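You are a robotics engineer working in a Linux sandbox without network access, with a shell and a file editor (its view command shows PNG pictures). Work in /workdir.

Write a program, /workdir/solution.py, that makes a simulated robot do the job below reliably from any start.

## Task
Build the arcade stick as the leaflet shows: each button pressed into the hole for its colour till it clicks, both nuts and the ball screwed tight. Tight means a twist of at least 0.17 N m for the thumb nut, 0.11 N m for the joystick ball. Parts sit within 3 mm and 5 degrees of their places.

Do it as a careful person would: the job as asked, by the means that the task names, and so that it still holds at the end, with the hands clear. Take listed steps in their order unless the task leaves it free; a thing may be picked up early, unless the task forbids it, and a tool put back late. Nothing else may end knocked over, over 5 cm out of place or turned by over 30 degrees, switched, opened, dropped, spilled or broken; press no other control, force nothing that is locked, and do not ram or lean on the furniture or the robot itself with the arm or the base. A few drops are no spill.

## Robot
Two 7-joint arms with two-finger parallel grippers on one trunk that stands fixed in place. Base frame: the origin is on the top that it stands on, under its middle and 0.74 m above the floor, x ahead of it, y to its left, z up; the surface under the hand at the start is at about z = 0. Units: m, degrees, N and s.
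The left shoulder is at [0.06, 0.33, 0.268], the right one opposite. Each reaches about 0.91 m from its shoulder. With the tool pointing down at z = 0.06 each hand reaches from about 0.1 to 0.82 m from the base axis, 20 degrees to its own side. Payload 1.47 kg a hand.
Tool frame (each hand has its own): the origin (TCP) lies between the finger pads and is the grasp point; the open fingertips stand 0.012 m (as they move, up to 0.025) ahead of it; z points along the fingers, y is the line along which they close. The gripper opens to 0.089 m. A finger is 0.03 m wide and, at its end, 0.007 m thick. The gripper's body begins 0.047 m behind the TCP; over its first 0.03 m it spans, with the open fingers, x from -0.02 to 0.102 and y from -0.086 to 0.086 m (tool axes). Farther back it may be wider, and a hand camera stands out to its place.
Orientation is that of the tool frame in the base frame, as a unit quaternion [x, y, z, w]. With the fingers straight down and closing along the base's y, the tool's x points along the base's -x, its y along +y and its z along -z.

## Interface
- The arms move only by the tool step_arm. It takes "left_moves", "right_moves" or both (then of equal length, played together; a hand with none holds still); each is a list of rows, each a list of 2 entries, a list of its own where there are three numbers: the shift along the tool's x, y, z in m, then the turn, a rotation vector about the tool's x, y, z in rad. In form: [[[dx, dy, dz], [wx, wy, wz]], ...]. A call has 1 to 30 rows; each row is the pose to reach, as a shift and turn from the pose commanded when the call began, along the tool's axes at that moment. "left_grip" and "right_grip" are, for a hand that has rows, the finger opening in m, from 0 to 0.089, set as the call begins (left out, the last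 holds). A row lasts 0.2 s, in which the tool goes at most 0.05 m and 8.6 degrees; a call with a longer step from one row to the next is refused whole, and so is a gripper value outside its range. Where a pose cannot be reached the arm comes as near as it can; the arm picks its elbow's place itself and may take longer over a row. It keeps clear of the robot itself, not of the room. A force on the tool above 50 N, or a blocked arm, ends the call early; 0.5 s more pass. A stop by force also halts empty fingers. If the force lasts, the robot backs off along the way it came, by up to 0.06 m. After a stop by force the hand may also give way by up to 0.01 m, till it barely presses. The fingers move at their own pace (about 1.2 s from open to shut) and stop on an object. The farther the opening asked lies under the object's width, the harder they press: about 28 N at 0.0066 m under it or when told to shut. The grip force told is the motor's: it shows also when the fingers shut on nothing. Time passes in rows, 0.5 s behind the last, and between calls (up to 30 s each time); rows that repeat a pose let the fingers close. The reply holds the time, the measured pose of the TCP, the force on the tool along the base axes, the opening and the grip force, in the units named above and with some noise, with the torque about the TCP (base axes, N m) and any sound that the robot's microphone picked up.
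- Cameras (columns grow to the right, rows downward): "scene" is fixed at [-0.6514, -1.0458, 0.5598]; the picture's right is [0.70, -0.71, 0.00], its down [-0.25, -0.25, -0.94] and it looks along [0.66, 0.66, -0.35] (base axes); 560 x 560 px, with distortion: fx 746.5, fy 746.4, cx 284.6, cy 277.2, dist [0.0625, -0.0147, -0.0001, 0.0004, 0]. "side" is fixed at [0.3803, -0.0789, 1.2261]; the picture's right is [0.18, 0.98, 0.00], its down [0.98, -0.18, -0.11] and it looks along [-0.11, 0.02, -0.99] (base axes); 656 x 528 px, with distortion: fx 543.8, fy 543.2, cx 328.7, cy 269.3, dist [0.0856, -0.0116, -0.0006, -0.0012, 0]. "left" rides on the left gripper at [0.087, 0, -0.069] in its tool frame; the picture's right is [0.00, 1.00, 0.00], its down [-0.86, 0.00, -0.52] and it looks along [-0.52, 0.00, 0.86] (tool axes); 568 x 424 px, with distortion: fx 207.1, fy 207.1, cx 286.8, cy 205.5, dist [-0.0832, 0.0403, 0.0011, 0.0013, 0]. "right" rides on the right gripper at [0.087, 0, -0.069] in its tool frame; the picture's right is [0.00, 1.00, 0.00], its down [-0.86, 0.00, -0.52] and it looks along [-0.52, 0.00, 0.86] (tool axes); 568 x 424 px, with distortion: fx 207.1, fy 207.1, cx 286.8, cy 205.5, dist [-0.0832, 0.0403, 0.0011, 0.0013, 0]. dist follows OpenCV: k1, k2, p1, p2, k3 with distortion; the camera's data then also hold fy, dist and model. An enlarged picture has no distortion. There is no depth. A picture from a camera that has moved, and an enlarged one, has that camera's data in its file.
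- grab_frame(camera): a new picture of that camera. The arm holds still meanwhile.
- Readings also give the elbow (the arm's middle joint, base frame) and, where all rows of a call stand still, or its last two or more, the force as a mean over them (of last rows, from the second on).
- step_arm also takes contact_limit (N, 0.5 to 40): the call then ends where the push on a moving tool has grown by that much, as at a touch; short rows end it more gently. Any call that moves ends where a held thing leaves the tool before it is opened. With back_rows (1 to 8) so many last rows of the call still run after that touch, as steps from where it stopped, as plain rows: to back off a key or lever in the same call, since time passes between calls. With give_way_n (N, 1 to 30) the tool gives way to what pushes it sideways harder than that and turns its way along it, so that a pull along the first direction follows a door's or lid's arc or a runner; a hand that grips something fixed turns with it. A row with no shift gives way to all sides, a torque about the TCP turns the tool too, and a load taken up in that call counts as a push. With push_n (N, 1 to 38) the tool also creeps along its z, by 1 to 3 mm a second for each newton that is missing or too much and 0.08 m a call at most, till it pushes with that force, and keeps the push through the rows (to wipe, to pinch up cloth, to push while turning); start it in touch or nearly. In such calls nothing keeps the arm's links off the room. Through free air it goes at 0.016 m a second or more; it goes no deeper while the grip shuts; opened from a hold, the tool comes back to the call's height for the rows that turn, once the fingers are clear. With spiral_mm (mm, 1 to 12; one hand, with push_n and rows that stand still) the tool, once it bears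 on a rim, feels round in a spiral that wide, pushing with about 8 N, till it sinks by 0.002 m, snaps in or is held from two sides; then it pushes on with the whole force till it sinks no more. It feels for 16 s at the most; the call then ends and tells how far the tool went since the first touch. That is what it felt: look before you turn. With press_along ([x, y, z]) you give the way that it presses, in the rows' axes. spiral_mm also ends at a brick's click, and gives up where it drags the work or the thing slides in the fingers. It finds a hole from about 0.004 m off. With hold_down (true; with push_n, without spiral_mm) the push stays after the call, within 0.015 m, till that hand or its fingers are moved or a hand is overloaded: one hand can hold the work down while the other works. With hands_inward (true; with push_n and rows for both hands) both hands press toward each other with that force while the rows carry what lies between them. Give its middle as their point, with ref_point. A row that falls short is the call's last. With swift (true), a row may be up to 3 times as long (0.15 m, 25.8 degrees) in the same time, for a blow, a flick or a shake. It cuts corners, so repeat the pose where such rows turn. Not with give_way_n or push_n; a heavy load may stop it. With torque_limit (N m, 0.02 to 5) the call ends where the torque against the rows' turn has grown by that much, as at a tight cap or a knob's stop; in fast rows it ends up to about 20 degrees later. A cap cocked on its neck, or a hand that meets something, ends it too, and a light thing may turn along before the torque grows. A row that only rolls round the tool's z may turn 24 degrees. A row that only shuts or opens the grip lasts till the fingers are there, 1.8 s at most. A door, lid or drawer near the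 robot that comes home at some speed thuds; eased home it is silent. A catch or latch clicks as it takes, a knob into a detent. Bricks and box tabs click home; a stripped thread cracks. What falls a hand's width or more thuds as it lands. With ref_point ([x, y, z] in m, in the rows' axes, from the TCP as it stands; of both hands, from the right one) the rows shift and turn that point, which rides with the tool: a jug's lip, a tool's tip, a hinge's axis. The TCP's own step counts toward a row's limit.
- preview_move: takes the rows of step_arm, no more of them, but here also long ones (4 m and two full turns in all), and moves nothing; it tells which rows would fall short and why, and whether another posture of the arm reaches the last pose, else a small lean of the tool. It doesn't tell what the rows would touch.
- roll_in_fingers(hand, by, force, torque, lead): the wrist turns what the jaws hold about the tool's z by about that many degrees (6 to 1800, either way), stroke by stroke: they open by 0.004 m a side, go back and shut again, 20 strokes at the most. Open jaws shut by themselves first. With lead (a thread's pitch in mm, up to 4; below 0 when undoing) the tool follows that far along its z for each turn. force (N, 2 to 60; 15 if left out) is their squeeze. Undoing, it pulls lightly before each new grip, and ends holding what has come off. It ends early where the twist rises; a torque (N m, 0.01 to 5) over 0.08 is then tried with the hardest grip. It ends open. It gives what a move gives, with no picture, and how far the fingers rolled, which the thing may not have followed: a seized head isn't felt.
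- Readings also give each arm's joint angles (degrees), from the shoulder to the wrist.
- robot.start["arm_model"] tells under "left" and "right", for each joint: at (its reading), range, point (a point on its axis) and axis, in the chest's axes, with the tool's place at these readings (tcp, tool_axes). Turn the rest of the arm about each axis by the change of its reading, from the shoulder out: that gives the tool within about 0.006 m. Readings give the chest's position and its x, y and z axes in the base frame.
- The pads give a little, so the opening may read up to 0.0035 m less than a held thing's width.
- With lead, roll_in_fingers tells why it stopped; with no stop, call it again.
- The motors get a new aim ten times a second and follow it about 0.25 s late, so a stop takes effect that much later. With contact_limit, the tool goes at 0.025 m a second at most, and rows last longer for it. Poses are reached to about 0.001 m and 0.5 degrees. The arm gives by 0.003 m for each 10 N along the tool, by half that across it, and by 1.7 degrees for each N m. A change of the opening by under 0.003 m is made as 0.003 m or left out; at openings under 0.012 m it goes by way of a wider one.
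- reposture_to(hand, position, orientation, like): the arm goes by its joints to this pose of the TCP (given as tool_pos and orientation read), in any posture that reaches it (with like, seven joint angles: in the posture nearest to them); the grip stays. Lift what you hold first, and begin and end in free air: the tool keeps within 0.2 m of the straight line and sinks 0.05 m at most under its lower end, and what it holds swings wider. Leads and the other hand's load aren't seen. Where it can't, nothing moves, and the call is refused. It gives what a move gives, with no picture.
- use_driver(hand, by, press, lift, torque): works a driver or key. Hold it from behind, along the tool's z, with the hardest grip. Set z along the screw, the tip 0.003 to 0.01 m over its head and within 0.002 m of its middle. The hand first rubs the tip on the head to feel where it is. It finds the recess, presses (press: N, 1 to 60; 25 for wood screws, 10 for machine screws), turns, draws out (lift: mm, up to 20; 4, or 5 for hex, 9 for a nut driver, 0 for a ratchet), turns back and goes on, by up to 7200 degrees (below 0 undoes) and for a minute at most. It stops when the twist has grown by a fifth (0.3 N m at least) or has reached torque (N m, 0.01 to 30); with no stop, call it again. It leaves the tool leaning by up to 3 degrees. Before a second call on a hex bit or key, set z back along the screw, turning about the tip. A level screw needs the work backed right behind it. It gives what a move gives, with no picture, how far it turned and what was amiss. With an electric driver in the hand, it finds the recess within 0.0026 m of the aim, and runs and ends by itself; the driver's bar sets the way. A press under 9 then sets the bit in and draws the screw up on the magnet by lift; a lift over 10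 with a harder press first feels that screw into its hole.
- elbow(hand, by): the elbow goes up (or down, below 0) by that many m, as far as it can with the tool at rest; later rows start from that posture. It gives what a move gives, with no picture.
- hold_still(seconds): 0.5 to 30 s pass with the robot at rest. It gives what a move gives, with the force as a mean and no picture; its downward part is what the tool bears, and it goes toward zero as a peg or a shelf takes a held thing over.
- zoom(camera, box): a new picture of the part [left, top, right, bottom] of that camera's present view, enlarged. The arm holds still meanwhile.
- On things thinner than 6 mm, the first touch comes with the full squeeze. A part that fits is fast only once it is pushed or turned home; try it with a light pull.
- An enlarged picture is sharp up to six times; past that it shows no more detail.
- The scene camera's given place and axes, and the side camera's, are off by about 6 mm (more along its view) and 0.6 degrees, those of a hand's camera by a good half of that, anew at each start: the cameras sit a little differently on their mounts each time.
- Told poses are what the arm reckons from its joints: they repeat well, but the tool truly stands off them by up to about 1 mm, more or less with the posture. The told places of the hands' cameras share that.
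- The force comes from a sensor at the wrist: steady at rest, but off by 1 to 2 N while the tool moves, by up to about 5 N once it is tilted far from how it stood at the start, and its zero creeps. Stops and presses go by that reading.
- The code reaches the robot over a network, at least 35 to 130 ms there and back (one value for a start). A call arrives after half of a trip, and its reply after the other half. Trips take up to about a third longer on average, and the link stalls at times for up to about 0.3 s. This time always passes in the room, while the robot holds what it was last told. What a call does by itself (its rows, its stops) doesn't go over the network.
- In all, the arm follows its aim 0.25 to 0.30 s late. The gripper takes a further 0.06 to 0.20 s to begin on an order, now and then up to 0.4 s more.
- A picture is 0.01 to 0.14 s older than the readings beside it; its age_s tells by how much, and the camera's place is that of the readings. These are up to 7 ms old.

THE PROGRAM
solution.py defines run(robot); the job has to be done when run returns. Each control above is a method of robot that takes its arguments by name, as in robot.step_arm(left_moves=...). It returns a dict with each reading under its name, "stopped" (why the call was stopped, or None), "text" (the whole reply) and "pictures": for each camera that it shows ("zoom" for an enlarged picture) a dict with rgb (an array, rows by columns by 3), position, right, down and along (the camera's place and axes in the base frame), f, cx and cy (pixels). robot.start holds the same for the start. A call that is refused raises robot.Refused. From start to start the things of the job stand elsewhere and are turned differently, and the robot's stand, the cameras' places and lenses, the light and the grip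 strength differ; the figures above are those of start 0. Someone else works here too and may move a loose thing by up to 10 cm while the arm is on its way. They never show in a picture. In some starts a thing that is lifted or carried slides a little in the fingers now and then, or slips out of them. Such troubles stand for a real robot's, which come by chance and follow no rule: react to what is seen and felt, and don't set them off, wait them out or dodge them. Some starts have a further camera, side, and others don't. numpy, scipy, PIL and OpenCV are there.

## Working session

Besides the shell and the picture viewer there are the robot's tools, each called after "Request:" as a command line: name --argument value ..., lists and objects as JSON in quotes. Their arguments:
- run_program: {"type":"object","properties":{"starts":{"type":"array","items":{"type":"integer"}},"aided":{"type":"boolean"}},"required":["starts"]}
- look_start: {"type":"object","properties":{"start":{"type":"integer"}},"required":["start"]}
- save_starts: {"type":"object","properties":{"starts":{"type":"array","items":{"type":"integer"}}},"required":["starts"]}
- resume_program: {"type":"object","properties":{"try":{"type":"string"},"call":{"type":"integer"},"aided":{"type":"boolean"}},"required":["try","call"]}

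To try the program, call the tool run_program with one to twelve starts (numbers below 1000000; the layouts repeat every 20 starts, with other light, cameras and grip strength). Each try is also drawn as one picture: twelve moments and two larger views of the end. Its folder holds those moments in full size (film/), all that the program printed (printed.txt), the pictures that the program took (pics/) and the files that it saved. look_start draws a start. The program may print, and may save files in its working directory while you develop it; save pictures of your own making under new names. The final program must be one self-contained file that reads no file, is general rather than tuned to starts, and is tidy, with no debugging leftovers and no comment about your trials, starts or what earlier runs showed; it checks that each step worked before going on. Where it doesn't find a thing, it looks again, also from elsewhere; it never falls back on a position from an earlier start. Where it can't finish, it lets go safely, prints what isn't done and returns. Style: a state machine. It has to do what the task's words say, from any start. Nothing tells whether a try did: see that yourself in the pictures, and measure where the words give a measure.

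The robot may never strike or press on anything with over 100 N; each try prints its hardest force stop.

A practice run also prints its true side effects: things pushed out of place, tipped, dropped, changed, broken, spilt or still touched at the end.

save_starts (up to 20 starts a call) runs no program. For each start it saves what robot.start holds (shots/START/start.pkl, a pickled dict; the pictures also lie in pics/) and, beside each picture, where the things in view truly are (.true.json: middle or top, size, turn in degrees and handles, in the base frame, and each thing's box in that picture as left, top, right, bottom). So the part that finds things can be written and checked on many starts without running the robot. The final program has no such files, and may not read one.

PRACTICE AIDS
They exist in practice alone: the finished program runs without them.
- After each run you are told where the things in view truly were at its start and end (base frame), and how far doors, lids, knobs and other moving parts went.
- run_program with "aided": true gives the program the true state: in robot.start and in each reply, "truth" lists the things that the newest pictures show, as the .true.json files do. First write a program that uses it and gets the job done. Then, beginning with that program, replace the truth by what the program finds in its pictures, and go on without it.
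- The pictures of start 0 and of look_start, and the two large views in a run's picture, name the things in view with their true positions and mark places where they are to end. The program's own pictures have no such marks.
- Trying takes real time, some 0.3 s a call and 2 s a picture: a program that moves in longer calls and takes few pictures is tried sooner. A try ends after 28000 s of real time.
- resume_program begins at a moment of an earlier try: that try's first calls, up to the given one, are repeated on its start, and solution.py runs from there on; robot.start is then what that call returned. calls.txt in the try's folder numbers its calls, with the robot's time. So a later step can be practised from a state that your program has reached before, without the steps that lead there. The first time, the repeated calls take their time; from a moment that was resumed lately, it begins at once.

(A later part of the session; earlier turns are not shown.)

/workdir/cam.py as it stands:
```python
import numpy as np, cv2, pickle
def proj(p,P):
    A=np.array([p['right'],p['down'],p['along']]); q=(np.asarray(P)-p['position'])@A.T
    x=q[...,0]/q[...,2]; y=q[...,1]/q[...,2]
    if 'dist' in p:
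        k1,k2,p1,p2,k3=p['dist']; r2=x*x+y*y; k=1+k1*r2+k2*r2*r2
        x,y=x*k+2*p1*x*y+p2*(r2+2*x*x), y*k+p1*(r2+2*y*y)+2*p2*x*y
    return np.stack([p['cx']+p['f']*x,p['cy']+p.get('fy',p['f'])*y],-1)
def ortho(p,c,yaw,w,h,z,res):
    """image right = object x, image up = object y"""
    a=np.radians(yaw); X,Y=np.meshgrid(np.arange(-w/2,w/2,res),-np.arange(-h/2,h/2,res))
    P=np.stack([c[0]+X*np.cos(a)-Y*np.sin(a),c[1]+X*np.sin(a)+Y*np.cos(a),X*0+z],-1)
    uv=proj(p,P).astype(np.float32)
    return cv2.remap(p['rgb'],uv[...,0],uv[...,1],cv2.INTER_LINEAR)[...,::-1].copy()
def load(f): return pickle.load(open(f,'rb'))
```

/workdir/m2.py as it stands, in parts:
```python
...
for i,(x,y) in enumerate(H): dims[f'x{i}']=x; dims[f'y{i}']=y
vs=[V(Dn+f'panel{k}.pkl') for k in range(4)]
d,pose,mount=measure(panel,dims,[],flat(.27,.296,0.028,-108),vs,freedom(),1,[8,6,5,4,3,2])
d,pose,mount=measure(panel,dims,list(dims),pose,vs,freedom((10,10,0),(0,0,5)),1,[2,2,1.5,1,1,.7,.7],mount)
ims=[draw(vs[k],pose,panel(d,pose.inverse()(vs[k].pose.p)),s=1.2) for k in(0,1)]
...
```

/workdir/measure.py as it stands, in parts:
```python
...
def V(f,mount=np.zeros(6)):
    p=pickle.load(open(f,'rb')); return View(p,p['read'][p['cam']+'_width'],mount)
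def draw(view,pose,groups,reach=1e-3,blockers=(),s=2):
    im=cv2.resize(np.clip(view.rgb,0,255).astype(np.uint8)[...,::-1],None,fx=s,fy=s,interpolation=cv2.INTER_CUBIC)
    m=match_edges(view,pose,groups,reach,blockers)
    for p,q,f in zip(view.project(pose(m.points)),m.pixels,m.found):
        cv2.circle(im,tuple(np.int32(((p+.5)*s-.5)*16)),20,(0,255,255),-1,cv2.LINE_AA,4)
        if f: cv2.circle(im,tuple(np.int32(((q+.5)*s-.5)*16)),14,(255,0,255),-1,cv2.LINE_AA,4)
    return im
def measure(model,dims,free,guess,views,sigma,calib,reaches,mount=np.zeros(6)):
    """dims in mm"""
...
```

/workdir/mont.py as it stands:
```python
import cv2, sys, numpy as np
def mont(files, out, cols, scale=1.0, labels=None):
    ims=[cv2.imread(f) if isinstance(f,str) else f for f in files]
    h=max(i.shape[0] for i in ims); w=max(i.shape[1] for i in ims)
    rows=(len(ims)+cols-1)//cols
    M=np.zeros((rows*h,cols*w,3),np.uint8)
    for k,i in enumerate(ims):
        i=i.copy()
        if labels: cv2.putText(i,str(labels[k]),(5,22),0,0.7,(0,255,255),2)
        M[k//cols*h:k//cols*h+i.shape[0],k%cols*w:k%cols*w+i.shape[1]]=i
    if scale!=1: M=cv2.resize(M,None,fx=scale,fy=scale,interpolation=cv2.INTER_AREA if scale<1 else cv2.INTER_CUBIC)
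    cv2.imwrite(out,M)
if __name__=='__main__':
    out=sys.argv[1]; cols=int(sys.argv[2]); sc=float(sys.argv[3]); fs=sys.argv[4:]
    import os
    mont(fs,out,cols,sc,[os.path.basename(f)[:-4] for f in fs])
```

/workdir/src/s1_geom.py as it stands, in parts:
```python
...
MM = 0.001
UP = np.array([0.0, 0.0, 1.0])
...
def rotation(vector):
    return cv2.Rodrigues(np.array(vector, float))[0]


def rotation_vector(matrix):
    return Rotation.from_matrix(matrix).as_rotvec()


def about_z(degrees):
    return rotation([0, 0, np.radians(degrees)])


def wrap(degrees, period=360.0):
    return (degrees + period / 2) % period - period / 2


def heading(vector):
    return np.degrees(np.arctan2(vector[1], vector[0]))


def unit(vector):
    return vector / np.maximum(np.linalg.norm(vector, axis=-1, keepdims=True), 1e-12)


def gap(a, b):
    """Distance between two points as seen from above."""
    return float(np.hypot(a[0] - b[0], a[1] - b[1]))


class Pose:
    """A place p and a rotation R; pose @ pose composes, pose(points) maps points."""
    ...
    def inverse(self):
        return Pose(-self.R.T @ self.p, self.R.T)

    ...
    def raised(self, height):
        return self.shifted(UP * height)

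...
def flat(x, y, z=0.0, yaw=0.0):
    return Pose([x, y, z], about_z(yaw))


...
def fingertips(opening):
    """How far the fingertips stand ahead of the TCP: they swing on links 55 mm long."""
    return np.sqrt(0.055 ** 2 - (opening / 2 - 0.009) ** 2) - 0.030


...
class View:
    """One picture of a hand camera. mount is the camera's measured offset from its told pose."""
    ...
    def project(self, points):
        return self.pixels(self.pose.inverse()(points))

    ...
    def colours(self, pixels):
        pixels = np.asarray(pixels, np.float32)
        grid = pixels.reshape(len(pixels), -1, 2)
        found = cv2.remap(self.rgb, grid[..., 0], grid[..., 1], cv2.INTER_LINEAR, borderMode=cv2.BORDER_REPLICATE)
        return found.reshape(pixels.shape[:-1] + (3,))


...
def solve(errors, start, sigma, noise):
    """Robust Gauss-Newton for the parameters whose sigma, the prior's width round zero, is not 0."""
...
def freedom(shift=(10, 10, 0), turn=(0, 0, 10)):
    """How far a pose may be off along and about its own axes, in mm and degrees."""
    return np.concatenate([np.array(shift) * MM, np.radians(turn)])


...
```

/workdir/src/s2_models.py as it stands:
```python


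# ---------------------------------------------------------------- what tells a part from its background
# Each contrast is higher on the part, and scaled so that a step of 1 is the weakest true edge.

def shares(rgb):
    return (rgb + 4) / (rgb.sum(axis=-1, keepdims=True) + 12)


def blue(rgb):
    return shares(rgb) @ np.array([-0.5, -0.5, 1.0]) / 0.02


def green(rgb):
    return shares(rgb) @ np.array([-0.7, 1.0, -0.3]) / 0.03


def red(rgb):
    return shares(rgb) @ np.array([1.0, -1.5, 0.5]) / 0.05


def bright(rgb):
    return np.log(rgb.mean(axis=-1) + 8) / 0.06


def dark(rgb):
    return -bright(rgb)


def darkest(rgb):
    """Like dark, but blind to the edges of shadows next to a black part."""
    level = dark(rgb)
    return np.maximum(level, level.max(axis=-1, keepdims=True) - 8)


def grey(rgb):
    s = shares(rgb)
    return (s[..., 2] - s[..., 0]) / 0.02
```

View /workdir/my/a.png

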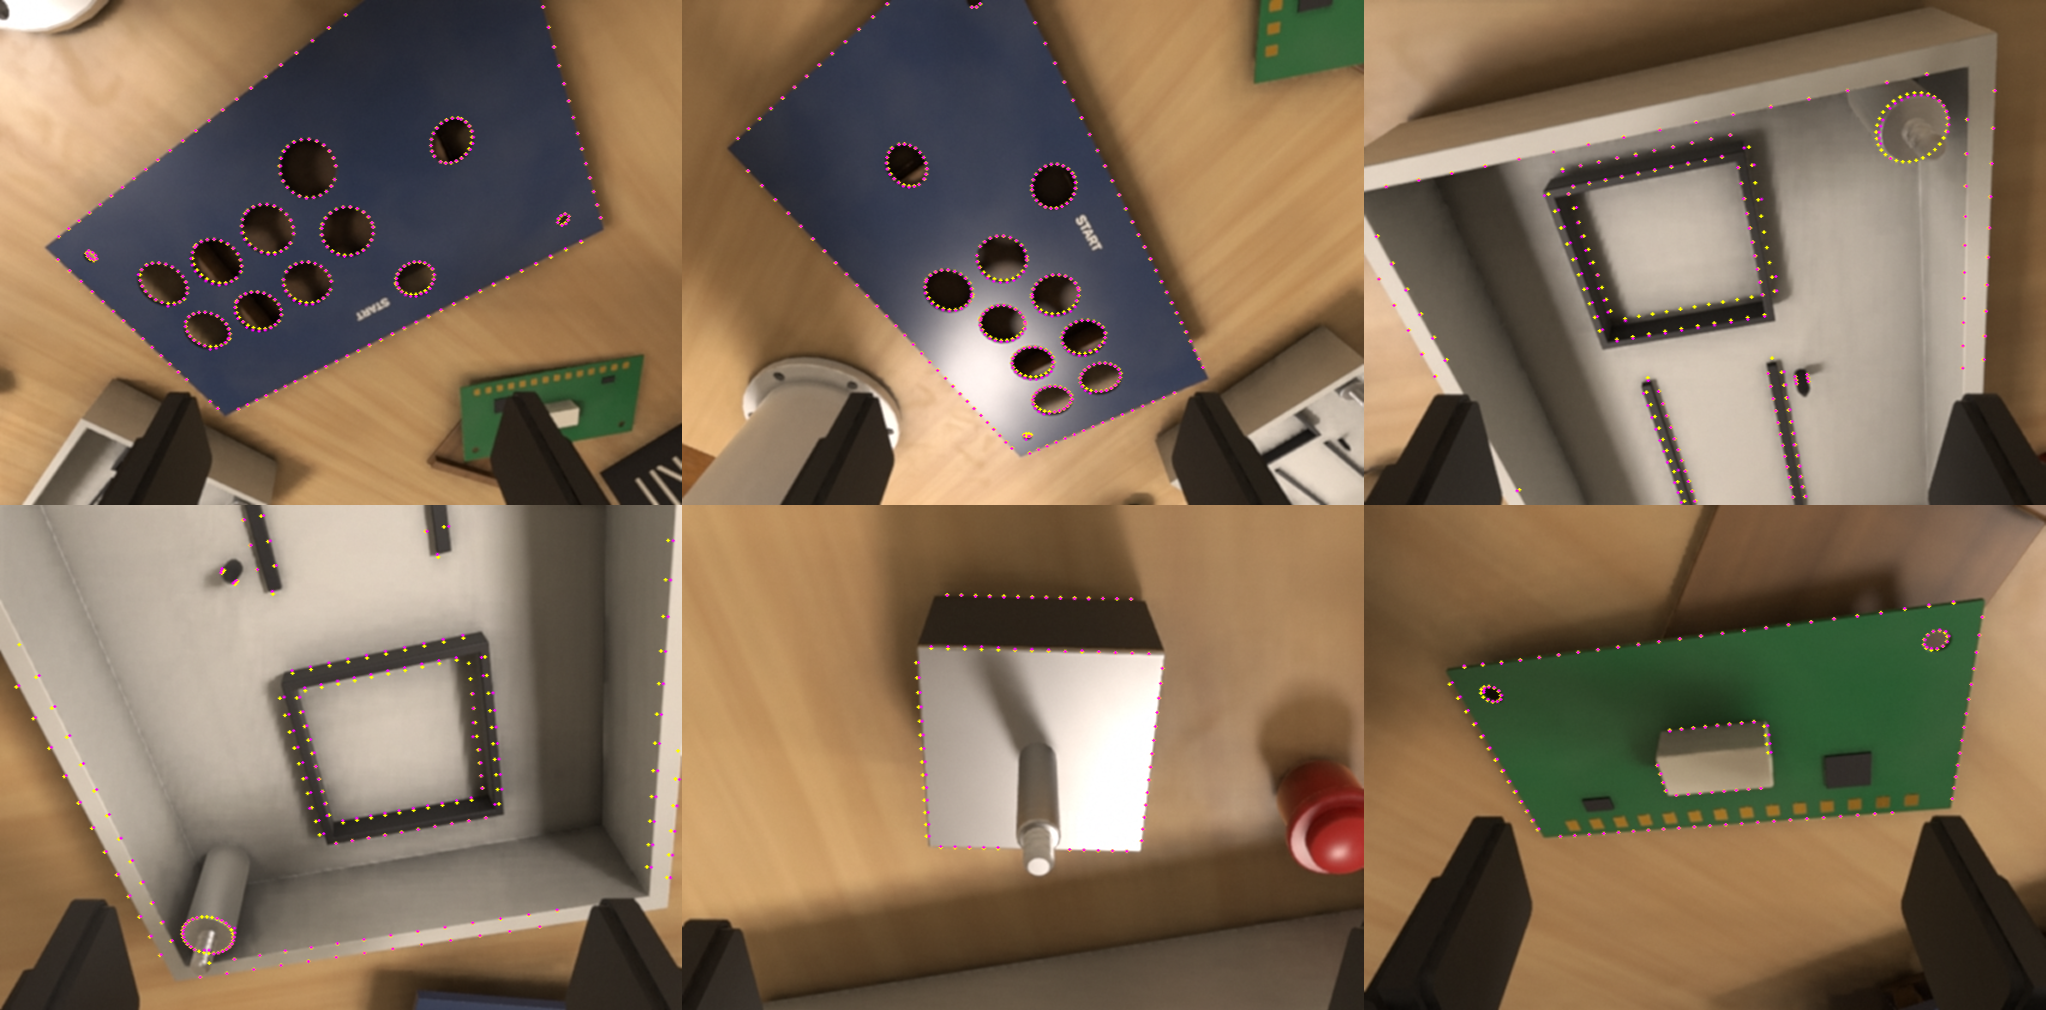

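```bash
cd /workdir; sed -i "s/measure(panel,dims,list(dims),/measure(panel,dims,list(dims)[2:],/" m2.py; python3 - <<'E'
src=open('m2.py').read()
exec(src.split("ims=[draw")[0])
print('panel mount',mount)
exec(open('m1.py').read().split("Dn=")[1].split('\n',1)[1].split('dims=')[0])
vs=[V(Dn+f'{n}{k}.pkl') for n in('case','casel','caser') for k in range(4)]
for zf,fz in((4,16),(4,12),(5,18)):
    dims=dict(L=280,W=160,H=46,t=6,zf=zf,sx=122,sy=62,pd=16,pz=46,jx=-85,jy=-8,fo=64,fi=56,fz=fz,bx=40,by=-5.5,ry=24,rl=140,rw=4,rz=8,px=62,py=28,pind=4)
    d,pose,m2=measure(case,dims,[k for k in dims if k not in 'LW'],flat(.299,-.0504,0,-90.1),vs,freedom((10,10,0),(0,0,5)),1,[2,2,1.5,1.5,1,1,.7,.7],np.load('my/mount0.npy')*0+[-.002,-.002,-.004,-.003,-.001,.003])
np.save('my/mount0.npy',m2)
# rectified looks at the pocket
from cam import *
ims=[]
for k in (4,5,6,7):
    v=vs[k]; X,Y=np.meshgrid(np.arange(-.135,-.035,.0002),np.arange(.04,-.06,-.0002))
    im=np.clip(v.colours(v.project(pose(np.stack([X,Y,X*0+.016],-1))))*2,0,255).astype(np.uint8)[...,::-1].copy()
    for a in range(0,500,50): cv2.line(im,(a,0),(a,500),(0,255,0),1); cv2.line(im,(0,a),(500,a),(0,255,0),1)
    ims.append(im)
mont(ims,'my/a.png',4)
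E
```

```text
n 1311 med px 0.54 mm 0.395
{'L': 280.0, 'W': 160.0, 'hd': 30.0, 'stx': -35.0, 'sty': 52.0, 'std': 24.0, 'jx': -85.0, 'jy': -7.0, 'jd': 22.0, 'sx': 122.0, 'sy': 62.0, 'sd': 7.0, 'x0': -14.0, 'y0': 5.0, 'x1': 24.0, 'y1': 20.0, 'x2': 62.0, 'y2': 20.0, 'x3': 100.0, 'y3': 13.0, 'x4': -14.0, 'y4': -35.0, 'x5': 24.0, 'y5': -20.0, 'x6': 62.0, 'y6': -20.0, 'x7': 100.0, 'y7': -27.0}
pose [0.2703 0.2963 0.028 ] -108.45 0.0 mount [-1.29 -3.21 -4.47] [-0.453 -0.203  0.114]
n 1312 med px 0.31 mm 0.218
{'L': 280.0, 'W': 160.0, 'hd': 30.17, 'stx': -34.97, 'sty': 52.02, 'std': 24.08, 'jx': -85.19, 'jy': -8.26, 'jd': 21.68, 'sx': 122.62, 'sy': 62.2, 'sd': 7.66, 'x0': -14.95, 'y0': 4.9, 'x1': 23.17, 'y1': 19.96, 'x2': 61.47, 'y2': 19.97, 'x3': 99.43, 'y3': 14.01, 'x4': -14.84, 'y4': -35.23, 'x5': 23.25, 'y5': -20.2, 'x6': 61.49, 'y6': -20.15, 'x7': 99.51, 'y7': -26.2}
pose [0.2703 0.296  0.028 ] -108.77 0.0 mount [-0.82 -3.2  -4.49] [-0.467 -0.338  0.297]
panel mount [-0.00081733 -0.00319815 -0.00449438 -0.00814489 -0.00590466  0.00519012]
n 2987 med px 0.38 mm 0.189
{'L': 280.0, 'W': 160.0, 'H': 46.89, 't': 5.93, 'zf': 9.16, 'sx': 122.14, 'sy': 62.07, 'pd': 16.05, 'pz': 46.68, 'jx': -86.18, 'jy': -7.11, 'fo': 62.53, 'fi': 53.6, 'fz': 15.79, 'bx': 39.89, 'by': -5.51, 'ry': 23.98, 'rl': 140.7, 'rw': 4.72, 'rz': 10.08, 'px': 62.06, 'py': 28.06, 'pind': 4.58}
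pose [ 0.299  -0.0504  0.    ] -90.11 0.0 mount [-2.21 -1.23 -5.11] [-0.173 -0.041  0.191]
n 2995 med px 0.38 mm 0.189
{'L': 280.0, 'W': 160.0, 'H': 46.24, 't': 5.93, 'zf': 8.51, 'sx': 122.14, 'sy': 62.07, 'pd': 16.05, 'pz': 46.03, 'jx': -86.18, 'jy': -7.11, 'fo': 62.53, 'fi': 53.6, 'fz': 15.14, 'bx': 39.89, 'by': -5.52, 'ry': 23.98, 'rl': 140.69, 'rw': 4.72, 'rz': 9.44, 'px': 62.06, 'py': 28.06, 'pind': 4.58}
pose [ 0.299  -0.0504  0.    ] -90.11 0.0 mount [-2.2  -1.56 -4.56] [-0.171 -0.042  0.192]
n 2980 med px 0.37 mm 0.189
{'L': 280.0, 'W': 160.0, 'H': 47.36, 't': 5.93, 'zf': 9.66, 'sx': 122.13, 'sy': 62.08, 'pd': 16.05, 'pz': 47.16, 'jx': -86.17, 'jy': -7.12, 'fo': 62.54, 'fi': 53.62, 'fz': 16.27, 'bx': 39.89, 'by': -5.52, 'ry': 23.98, 'rl': 140.69, 'rw': 4.72, 'rz': 10.58, 'px': 62.05, 'py': 28.06, 'pind': 4.58}
pose [ 0.299  -0.0504  0.    ] -90.11 0.0 mount [-2.22 -0.99 -5.51] [-0.176 -0.039  0.193]
```

View /workdir/my/a.png

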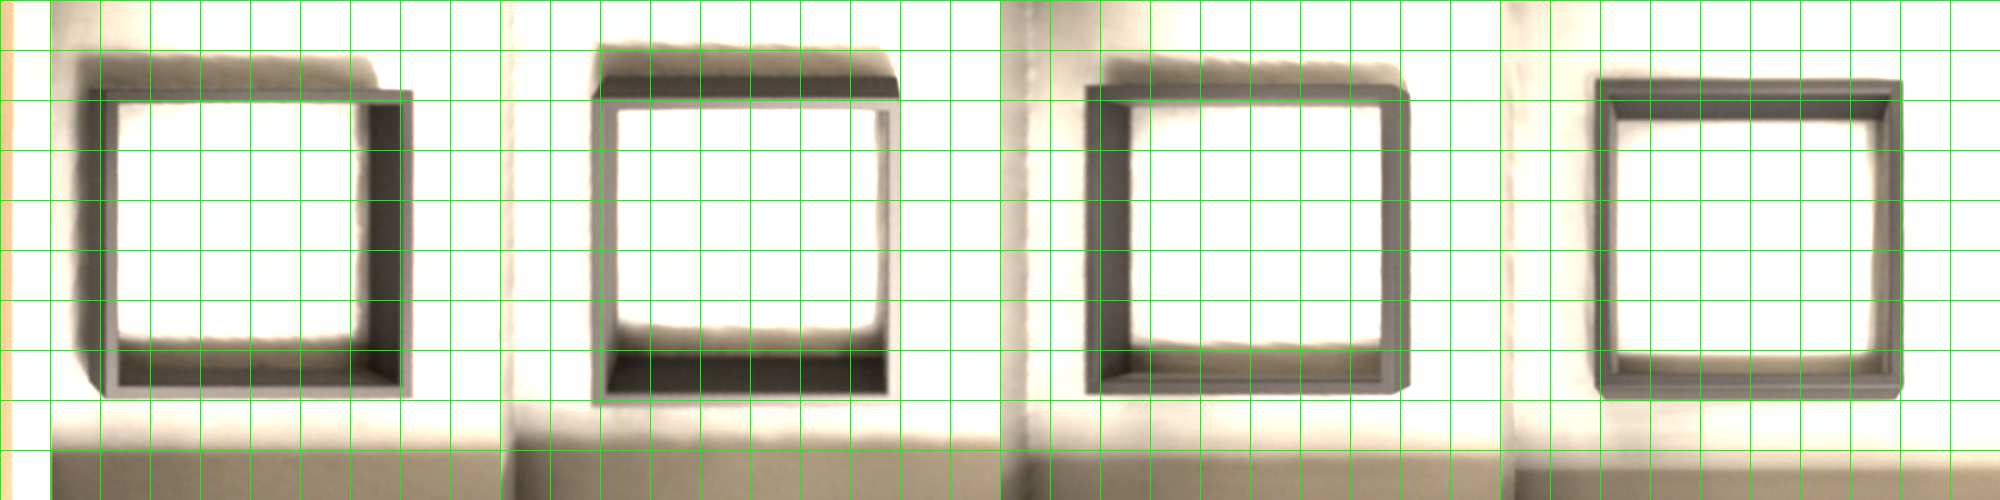

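```bash
cd /workdir; python3 - <<'E'
src=open('m2.py').read()
exec(src.split("vs=[V(Dn+f'panel")[0])
exec(open('m1.py').read().split("Dn=")[1].split('\n',1)[1].split('dims=')[0])
vs=[V(Dn+f'{n}{k}.pkl') for n in('case','casel','caser') for k in range(4)]
dims=dict(L=280,W=160,H=46,t=6,zf=8,sx=122,sy=62,pd=16,pz=46,jx=-85,jy=-8,fo=61.5,fi=55.5,fz=18,bx=40,by=-5.5,ry=24,rl=140,rw=4,rz=9,px=62,py=28,pind=4)
d,pose,mount=measure(case,dims,[k for k in dims if k not in 'LWH'],flat(.299,-.0504,0,-90.1),vs,freedom((10,10,0),(0,0,5)),1,[1.5,1.5,1,1,.7,.7],np.array([-.002,-.002,-.004,-.003,-.001,.003]))
np.save('my/mount0.npy',mount); cpose=pose
exec('def joy'+src.split('def joy')[1].split('mont(ims')[0].replace('ims+=','_=').replace("list(dims),pose","[k for k in dims if k!='L'],pose"))
def elev(v,c,w,z0,z1,res=.0001):
    e=v.pose.p-c; u=unit(np.array([-e[1],e[0],0])); X,Z=np.meshgrid(np.arange(-w/2,w/2,res),np.arange(z1,z0,-res))
    im=np.clip(v.colours(v.project(c+X[...,None]*u+Z[...,None]*UP)),0,255).astype(np.uint8)[...,::-1].copy()
    for z in np.arange(np.ceil(z0*200)/200,z1,.005):
        r=int((z1-z)/res); cv2.line(im,(0,r),(25,r),(0,255,0)); cv2.putText(im,str(round(z*1e3)),(27,r+4),0,.4,(0,255,0))
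    for x in np.arange(-.02,.021,.005): r=int((x+w/2)/res); cv2.line(im,(r,0),(r,12),(0,255,0))
    return im
D4='runs/004_start0/'
def V4(n,m): 
    return View(pickle.load(open(D4+n+'.pkl','rb')),.089,m)
ims=[elev(V4('joy',mount),np.array([.4769,-.0349,0]),.03,.035,.085),elev(V4('case_l',mount),cpose([-.122,.062,0]),.03,.03,.08),elev(V4('case_l',mount),cpose([-.022,.028,0]),.03,.0,.05),
 elev(V4('button2',np.zeros(6)),np.array([.623,-.377,0]),.045,-.012,.04),elev(V4('sleeve',np.zeros(6)),np.array([.459,-.187,0]),.03,-.002,.05)]
cv2.imwrite('my/a.png',np.hstack([i[:499] for i in ims]))
E
```

```text
n 2968 med px 0.37 mm 0.187
{'L': 280.0, 'W': 160.0, 'H': 46.0, 't': 5.94, 'zf': 8.37, 'sx': 122.13, 'sy': 62.06, 'pd': 16.05, 'pz': 45.8, 'jx': -85.5, 'jy': -7.7, 'fo': 61.36, 'fi': 54.82, 'fz': 16.81, 'bx': 39.88, 'by': -5.54, 'ry': 23.97, 'rl': 140.65, 'rw': 4.7, 'rz': 9.29, 'px': 62.05, 'py': 28.05, 'pind': 4.58}
pose [ 0.299  -0.0504  0.    ] -90.11 0.0 mount [-2.2  -1.75 -4.33] [-0.193 -0.039  0.185]
n 265 med px 0.49 mm 0.135
{'a': 54.17, 'b': 53.89, 'h': 36.72, 'sd': 9.0, 'sz': 68.0}
pose [ 0.4772 -0.0349  0.    ] -13.94 0.0 mount [-2.2  -1.75 -4.33] [-0.193 -0.039  0.185]
n 439 med px 0.55 mm 0.21
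{'L': 144.0, 'W': 76.0, 't': 1.6, 'px': 62.0, 'py': 29.0, 'pd': 5.5, 'cx': 0.0, 'cy': 0.0, 'cl': 32.0, 'cw': 16.0, 'ch': 12.0}
pose [0.5064 0.2957 0.0119] -130.64 8.81 mount [-2.2  -1.75 -4.33] [-0.193 -0.039  0.185]
n 447 med px 0.3 mm 0.115
{'L': 144.0, 'W': 75.59, 't': 1.06, 'px': 61.89, 'py': 27.95, 'pd': 6.02, 'cx': 0.11, 'cy': 0.03, 'cl': 31.77, 'cw': 15.5, 'ch': 12.17}
pose [0.5065 0.2957 0.0119] -130.62 8.73 mount [-2.2  -1.75 -4.33] [-0.193 -0.039  0.185]
```

View /workdir/my/a.png

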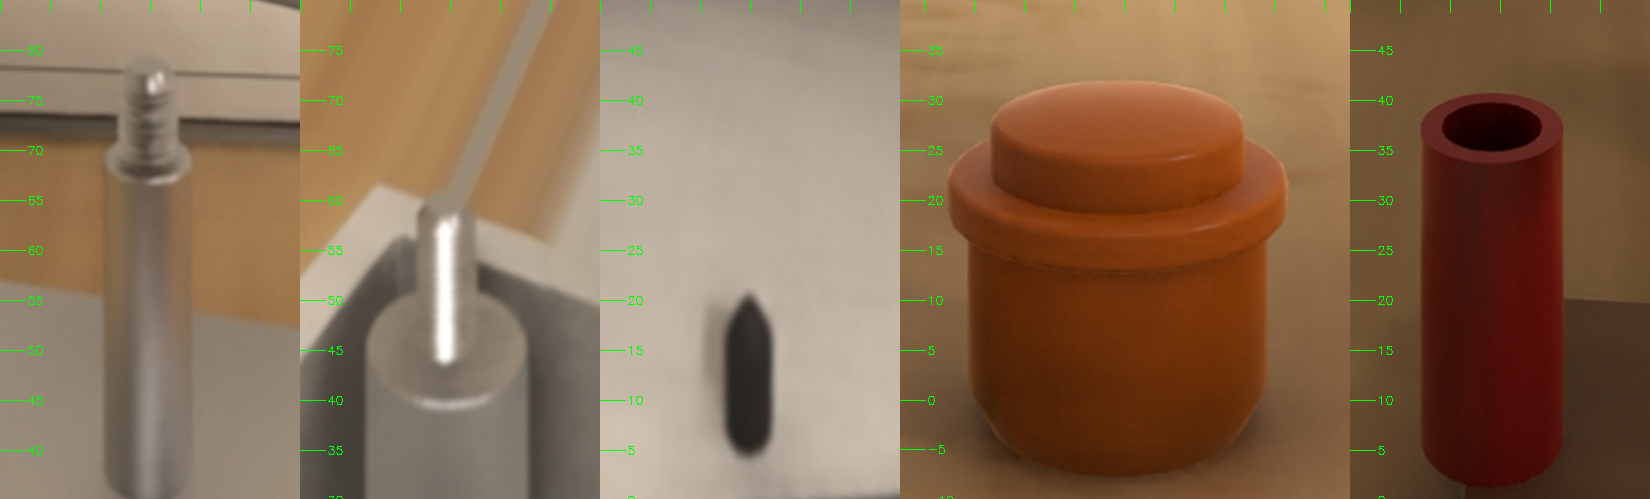

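```bash
cd /workdir
cat > src/s3_arm.py <<'E'


# ---------------------------------------------------------------- kinematics

TOOL_DOWN = np.diag([-1.0, 1.0, -1.0])


def tool_at(p, yaw, lean=0.0):
    """The tool pointing down with its camera looking toward yaw; lean tips the wrist that way, camera on top."""
    return Pose(p, about_z(yaw) @ rotation([0, np.radians(lean), 0]) @ TOOL_DOWN)


def tool_yaw(tool):
    return heading(tool.R[:, 1]) - 90


class Chain:
    """The kinematics of one arm. Angles are in degrees."""

    def __init__(self, model, chest):
        self.zero = np.array(model["at"], float)
        self.limits = np.array(model["range"], float)
        self.points = chest(model["point"])
        self.axes = unit(np.array(model["axis"], float)) @ chest.R.T
        self.tool = chest @ Pose(model["tcp"], Rotation.from_matrix(np.array(model["tool_axes"]).T).as_matrix())
        self.shoulder = self.points[1]

    def forward(self, q):
        """The tool's pose, and a point on each joint's axis and the axis."""
        R, p = np.eye(3), np.zeros(3)
        points, axes = np.empty((7, 3)), np.empty((7, 3))
        for i, angle in enumerate(np.radians(q - self.zero)):
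            points[i], axes[i] = R @ self.points[i] + p, R @ self.axes[i]
            R = R @ rotation(self.axes[i] * angle)
            p = points[i] - R @ self.points[i]
        return Pose(p, R) @ self.tool, points, axes

    def follow(self, target, q, free=np.ones(7), rounds=30):
        """The posture next to q that reaches target by the free joints, or None."""
        q = np.array(q, float)
        for _ in range(rounds):
            tool, points, axes = self.forward(q)
            error = np.concatenate([target.p - tool.p, 0.3 * cv2.Rodrigues(target.R @ tool.R.T)[0][:, 0]])
            size = np.linalg.norm(error)
            if size < 0.8 * MM:
                return q
            jacobian = np.vstack([np.cross(axes, tool.p - points).T, 0.3 * axes.T]) * free
            step = jacobian.T @ np.linalg.solve(jacobian @ jacobian.T + 1e-4 * np.eye(6), error * min(1, 0.1 / size))
            q += np.degrees(step)
        return None

    def margin(self, q):
        return float(np.minimum(q - self.limits[:, 0], self.limits[:, 1] - q).min())

    def upright(self, target, swing=0.0):
        """The posture with the elbow up, or swung by that angle of the third joint, that reaches target."""
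        wrist = target.p - 0.2 * target.R[:, 2] - self.shoulder
        q = np.array([heading(wrist) * self.axes[0, 2], 0, swing, 120, 0, 60, 0.0])
        q[0] += (wrap(heading(wrist) - heading(self.forward(q)[1][5] - self.shoulder))) * self.axes[0, 2]
        tool, _, axes = self.forward(q)
        q[6] = wrap(tool_yaw(target) - tool_yaw(tool)) * np.sign(axes[6, 2])
        q = self.follow(target, q, np.array([1, 1, 0, 1, 1, 1, 1]))
        return None if q is None else np.concatenate([q[:6], [wrap(q[6])]])
E
cat > dev_head.py <<'E'
import pickle
class Bot:
    def __init__(s, robot):
        s.r = robot; s.last = robot.start
        chest = Pose(robot.start['chest position'], np.array(robot.start['chest axes']).T)
        s.ch = {h: Chain(robot.start['arm_model'][h], chest) for h in ('left', 'right')} if 'arm_model' in robot.start else None
    def pose(s, h): return Pose(s.last[h+'_tool_pos'], Rotation.from_quat(s.last[h+'_orientation']).as_matrix())
    def call(s, name, show=None, **k):
        r = getattr(s.r, name)(**k)
        if 'left_tool_pos' in r: s.last = r
        if show:
            h = show; extra = [l for l in r['text'].split('\n') if not l.startswith(('left_', 'right_', 'chest', 't:', 'left joints', 'right joints'))]
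            print(r['t'], name, r[h+'_tool_pos'], 'q', np.round(r[h+'_joint angles']).astype(int), 'F', r[h+'_ft_force'], 'T', r[h+'_torque'], 'w', r[h+'_width'], r[h+'_finger_force'], r['stopped'] or '', *extra)
        return r
    def move(s, h, T, grip=None, step=0.04, still=1, **k):
        D = s.pose(h).inverse() @ T; w = rotation_vector(D.R)
        n = max(1, int(np.ceil(max(np.linalg.norm(D.p)/step, np.degrees(np.linalg.norm(w))/8))))
        rows = [[(D.p*(i+1)/n).tolist(), (w*(i+1)/n).tolist()] for i in range(n)]
        a = {h+'_moves': (rows+rows[-1:]*still)[:30]}
        if grip is not None: a[h+'_grip'] = grip
        return s.call('step_arm', h, **a, **k)
    def still(s, h, n, grip=None, **k):
        a = {h+'_moves': [[[0, 0, 0], [0, 0, 0]]]*n}
        if grip is not None: a[h+'_grip'] = grip
        return s.call('step_arm', h, **a, **k)
    def goto(s, h, T, like=None):
        if like is None: like = s.ch[h].upright(T)
        print('  like', None if like is None else like.round())
        k = {} if like is None else dict(like=[float(a) for a in like])
        return s.call('reposture_to', h, hand=h, position=T.p.tolist(), orientation=Rotation.from_matrix(T.R).as_quat().tolist(), **k)
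    def shot(s, cam, name, box=None):
        r = s.call('grab_frame', camera=cam) if box is None else s.call('zoom', camera=cam, box=box)
        pic = dict(r['pictures'][cam if box is None else 'zoom'])
        pic['read'] = {k: v for k, v in s.last.items() if k not in ('pictures', 'text')}; pic['cam'] = cam
        cv2.imwrite(name+'.png', pic['rgb'][..., ::-1]); pickle.dump(pic, open(name+'.pkl', 'wb'))
        return pic
    def truth(s, name):
        for t in s.last.get('truth', []):
            if name in t['name']: print('   truth', t['name'], t['centre'], t['yaw'], t['tilt'])
E
cat > exp.py <<'E'
def run(robot):
    b = Bot(robot); h = 'left'
    P = flat(0.2703, 0.296, 0.028, -108.7)
    b.goto(h, tool_at([0.42, 0.2, 0.2], 60))
    b.goto(h, tool_at([0.3, 0.3, 0.15], 180))
    b.goto(h, tool_at([0.35, -0.1, 0.15], 200))
    b.goto(h, tool_at([0.42, 0.3, 0.15], 300))
    A, B = P([-.015, .005, 0]), P([.061, -.02, 0])
    yaw = heading(B-A)+90; dist = gap(A, B); w = dist-0.030
    def grasp(depth):
        T = tool_at((A+B)/2-UP*depth, yaw, 45)
        return T @ Pose([0.015, 0, -fingertips(w)])
    b.still(h, 5, dist-0.007)
    for sw in (0, 20, -20): print(sw, b.ch[h].upright(grasp(0).raised(0.08), sw))
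    b.goto(h, grasp(0).raised(0.08))
    for depth in (0.008, 0.006, 0.0045):
        b.move(h, grasp(0).raised(0.015), dist-0.007)
        b.move(h, grasp(depth), contact_limit=5)
        b.shot(h, f'in{depth}')
        b.still(h, 6, 0.0)
        T = b.pose(h)
        b.move(h, T.raised(0.03), step=0.005)
        b.call('hold_still', h, seconds=1); b.shot(h, f'up{depth}'); b.truth('panel')
        b.call('hold_still', h, seconds=10); b.shot(h, f'upb{depth}'); b.truth('panel')
        b.move(h, T, step=0.005, contact_limit=8)
        b.still(h, 5, dist-0.007)
E
cat > mkexp.sh <<'E'
cat src/s1_geom.py src/s2_models.py src/s3_arm.py dev_head.py exp.py > solution.py
E
sh mkexp.sh
```

```text
(no output)
```

Request:
run_program --starts '[0]' --aided true

```text
start 0: the program ran to its end; ended at 87 s after 39 calls; force stops 0; side effects: none; picture: runs/006_start0/film.png
truly, at the start (base frame, m): circuit board middle [0.506, 0.297, 0.017], turned -131.0 degrees; joystick unit middle [0.477, -0.035, 0.039], turned -14.0 degrees; button panel middle [0.27, 0.296, 0.026], turned -108.0 degrees; shaft sleeve middle [0.459, -0.187, 0.023], turned -28.0 degrees; dust washer middle [0.454, -0.425, 0.019], turned -90.0 degrees; thumb nut middle [0.3, -0.307, 0.007], turned 4.0 degrees; thumb nut middle [0.377, -0.319, 0.007], turned -135.0 degrees; orange arcade button middle [0.351, -0.532, 0.015], turned -153.0 degrees; teal arcade button middle [0.132, 0.022, 0.015], turned -54.0 degrees; white arcade button middle [0.135, -0.065, 0.015], turned -141.0 degrees; purple arcade button middle [0.175, -0.239, 0.015], turned -50.0 degrees; teal arcade button middle [0.388, -0.26, 0.015], turned 61.0 degrees; purple arcade button middle [0.151, -0.55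, 0.015], turned 78.0 degrees; orange arcade button middle [0.623, -0.377, 0.015], turned -5.0 degrees; white arcade button middle [0.171, -0.451, 0.015], turned -15.0 degrees; start button middle [0.428, -0.108, 0.015], turned -42.0 degrees
truly, at the end (base frame, m): circuit board middle [0.506, 0.297, 0.017], turned -131.0 degrees; joystick unit middle [0.477, -0.035, 0.039], turned -14.0 degrees; button panel middle [0.272, 0.295, 0.026], turned -110.0 degrees; shaft sleeve middle [0.459, -0.187, 0.023], turned -28.0 degrees; dust washer middle [0.454, -0.425, 0.019], turned -90.0 degrees; thumb nut middle [0.3, -0.307, 0.007], turned 4.0 degrees; thumb nut middle [0.377, -0.319, 0.007], turned -135.0 degrees; orange arcade button middle [0.351, -0.532, 0.015], turned -153.0 degrees; teal arcade button middle [0.132, 0.022, 0.015], turned -54.0 degrees; white arcade button middle [0.135, -0.065, 0.015], turned -141.0 degrees; purple arcade button middle [0.175, -0.239, 0.015], turned -50.0 degrees; teal arcade button middle [0.388, -0.26, 0.015], turned 61.0 degrees; purple arcade button middle [0.151, -0.55, 0.015], turned 78.0 degrees; orange arcade button middle [0.623, -0.377, 0.015], turned -5.0 degrees; white arcade button middle [0.171, -0.451, 0.015], turned -15.0 degrees; start button middle [0.428, -0.108, 0.015], turned -42.0 degrees
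  -9  75 174] F [0.2, 0.3, 0.5] T [-0.08, -0.03, 0.03] w 0.0731 0.1 
41.7 step_arm [0.2599, 0.2734, 0.0484] q [ 22   9   3 144 -10  71 175] F [0.2, 0.4, 0.5] T [-0.09, -0.02, 0.05] w 0.0731 0.0 
44.2 step_arm [0.2598, 0.2733, 0.0487] q [ 22   9   3 144  -9  71 175] F [-0.7, 0.5, 4.7] T [-0.07, 0.0, 0.07] w 0.0508 26.8 
46.2 step_arm [0.2597, 0.2736, 0.078] q [ 22   5   3 144  -9  77 174] F [0.1, 0.6, -1.5] T [-0.13, 0.02, 0.05] w 0.049 27.5 
47.8 hold_still [0.2597, 0.2736, 0.0778] q [ 22   5   3 144  -9  77 174] F [0.0, 0.6, -1.0] T [-0.16, -0.02, 0.05] w 0.049 26.9 
   truth button panel [0.271, 0.296, 0.051] -109.0 5
58.5 hold_still [0.2597, 0.2736, 0.0778] q [ 22   5   3 144  -9  77 174] F [0.4, 0.7, -1.3] T [-0.15, 0.03, 0.08] w 0.049 27.0 
   truth button panel [0.271, 0.296, 0.051] -109.0 5
60.6 step_arm [0.2604, 0.273, 0.053] q [ 22   9   3 144 -10  72 175] F [0.2, 0.6, 1.4] T [-0.06, -0.01, 0.06] w 0.0479 24.5 stopped in row 7 (left hand): the force on the tool changed by as much as was asked; the commanded pose now lies on the row's line, as far along as the tool got stopped in row 7 (left hand): the force on the tool changed by as much as was asked; the commanded pose now lies on the row's line, as far along as the tool got
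62.6 step_arm [0.2604, 0.273, 0.0529] q [ 22   9   3 144 -10  72 175] F [0.3, 0.7, 0.6] T [-0.11, -0.03, 0.08] w 0.0731 0.0 
63.7 step_arm [0.2598, 0.2741, 0.0696] q [ 22   6   3 144  -9  75 174] F [0.1, 0.6, 0.4] T [-0.09, -0.02, 0.06] w 0.0731 0.0 
65.3 step_arm [0.2606, 0.2727, 0.0499] q [ 22   9   3 144  -9  71 175] F [0.3, 0.8, 0.8] T [-0.14, -0.04, 0.09] w 0.0731 0.1 
67.8 step_arm [0.2609, 0.2728, 0.0508] q [ 22   9   3 144 -10  72 175] F [-0.1, 1.4, 5.3] T [-0.19, 0.11, -0.04] w 0.0493 25.9 
70.0 step_arm [0.2602, 0.2732, 0.08] q [ 22   4   3 144  -9  77 174] F [0.3, 0.5, -1.5] T [-0.12, 0.04, 0.06] w 0.0493 25.6 
71.6 hold_still [0.2601, 0.2732, 0.08] q [ 22   4   3 144  -9  77 174] F [0.2, 0.7, -1.5] T [-0.14, 0.02, 0.07] w 0.0493 26.0 
   truth button panel [0.271, 0.295, 0.055] -110.0 0
82.3 hold_still [0.2601, 0.2732, 0.08] q [ 22   4   3 144  -9  77 174] F [0.0, 0.6, -1.4] T [-0.14, -0.01, 0.05] w 0.0493 26.0 
   truth button panel [0.271, 0.295, 0.055] -110.0 0
84.4 step_arm [0.2606, 0.2724, 0.0509] q [ 22   9   3 144  -9  72 175] F [-0.3, 0.7, -0.7] T [-0.13, -0.03, 0.07] w 0.0493 25.4 
86.6 step_arm [0.2611, 0.2728, 0.051] q [ 22   9   3 144  -9  72 175] F [0.2, 0.7, 0.4] T [-0.11, -0.02, 0.07] w 0.0724 0.1
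```

```bash
cd /workdir/runs/006_start0; head -27 printed.txt | cut -c1-210; python3 ../../mont.py ../../my/a.png 3 1 in0.008.png upb0.008.png upb0.006.png in0.0045.png upb0.0045.png film/11*
```

```text
  like [  20.  -15.    0.  137.    0.   58. -100.]
1.7 reposture_to [0.42, 0.2002, 0.2006] q [  20  -15    0  137    0   58 -100] F [0.1, 0.1, -0.1] T [0.0, 0.01, 0.0] w 0.0889 0.1 
  like [  7. -44.   0. 166.   0.  57.   7.]
4.6 reposture_to [0.2997, 0.3006, 0.1496] q [  7 -44   0 167   0  57   7] F [0.3, -0.1, 0.1] T [0.01, 0.04, 0.0] w 0.0889 0.0 
  like [ 56.  14.   0. 113.  -0.  53.  76.]
7.6 reposture_to [0.3507, -0.0993, 0.1498] q [ 55  14   1 113   0  53  76] F [0.2, 0.0, 0.1] T [0.0, 0.02, 0.0] w 0.0889 0.1 
  like [  5. -15.   0. 146.   0.  49. 125.]
10.2 reposture_to [0.4205, 0.2994, 0.1499] q [  4 -15   1 146   0  49 125] F [0.1, -0.2, 0.2] T [0.02, 0.02, 0.0] w 0.0889 0.1 
13.1 step_arm [0.4197, 0.3, 0.15] q [  4 -15   1 146   0  49 124] F [0.0, 0.1, -0.2] T [-0.02, 0.0, 0.0] w 0.0727 0.1 
0 [ 25.354338    -3.55146402   0.         141.28071568  -8.1548467
  86.71228599 172.24995303]
20 [  5.25910619  -3.79206186  20.         141.31832686  -7.32196272
  86.5445232  171.21064096]
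-20 [ 45.45143551  -3.76835718 -20.         141.24017462  -8.97816761
  86.89647932 173.28070497]
  like [ 25.  -4.   0. 141.  -8.  87. 172.]
14.8 reposture_to [0.2596, 0.2733, 0.1345] q [ 23  -4   3 142  -8  86 172] F [0.2, 0.3, 0.4] T [-0.06, -0.02, 0.04] w 0.0727 0.2 
16.1 step_arm [0.2606, 0.2739, 0.0696] q [ 22   6   3 144  -9  75 174] F [0.2, 0.5, 0.7] T [-0.11, -0.05, 0.05] w 0.0727 0.1 
17.8 step_arm [0.2597, 0.2728, 0.0466] q [ 22  10   3 144  -9  71 175] F [-0.1, 0.3, 0.6] T [-0.08, -0.07, 0.02] w 0.0727 0.1 
20.3 step_arm [0.2594, 0.2731, 0.0473] q [ 22  10   3 144  -9  71 174] F [-0.4, 0.9, 4.9] T [-0.09, -0.01, 0.04] w 0.0518 26.8 
22.6 step_arm [0.2593, 0.273, 0.0765] q [ 22   5   3 144  -9  76 174] F [0.3, 0.7, -1.4] T [-0.14, 0.02, 0.06] w 0.0518 26.5 
24.1 hold_still [0.2592, 0.2731, 0.0763] q [ 22   5   3 144  -9  76 174] F [0.3, 0.6, -1.5] T [-0.12, 0.04, 0.06] w 0.0518 27.0 
   truth button panel [0.269, 0.295, 0.055] -108.0 0
34.8 hold_still [0.2592, 0.2731, 0.0763] q [ 22   5   3 144  -9  76 174] F [0.3, 0.6, -1.4] T [-0.13, 0.03, 0.06] w 0.0518 26.6 
   truth button panel [0.269, 0.295, 0.055] -108.0 0
36.9 step_arm [0.2599, 0.2733, 0.0476] q [ 22  10   3 144  -9  71 174] F [0.2, 0.7, -0.9] T [-0.17, -0.03, 0.08] w 0.0518 27.0 
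38.9 step_arm [0.2598, 0.2732, 0.0476] q [ 22  10   3 144  -9  71 175] F [0.0, 0.3, 0.8] T [-0.08, -0.07, 0.02] w 0.0731 0.0 
```

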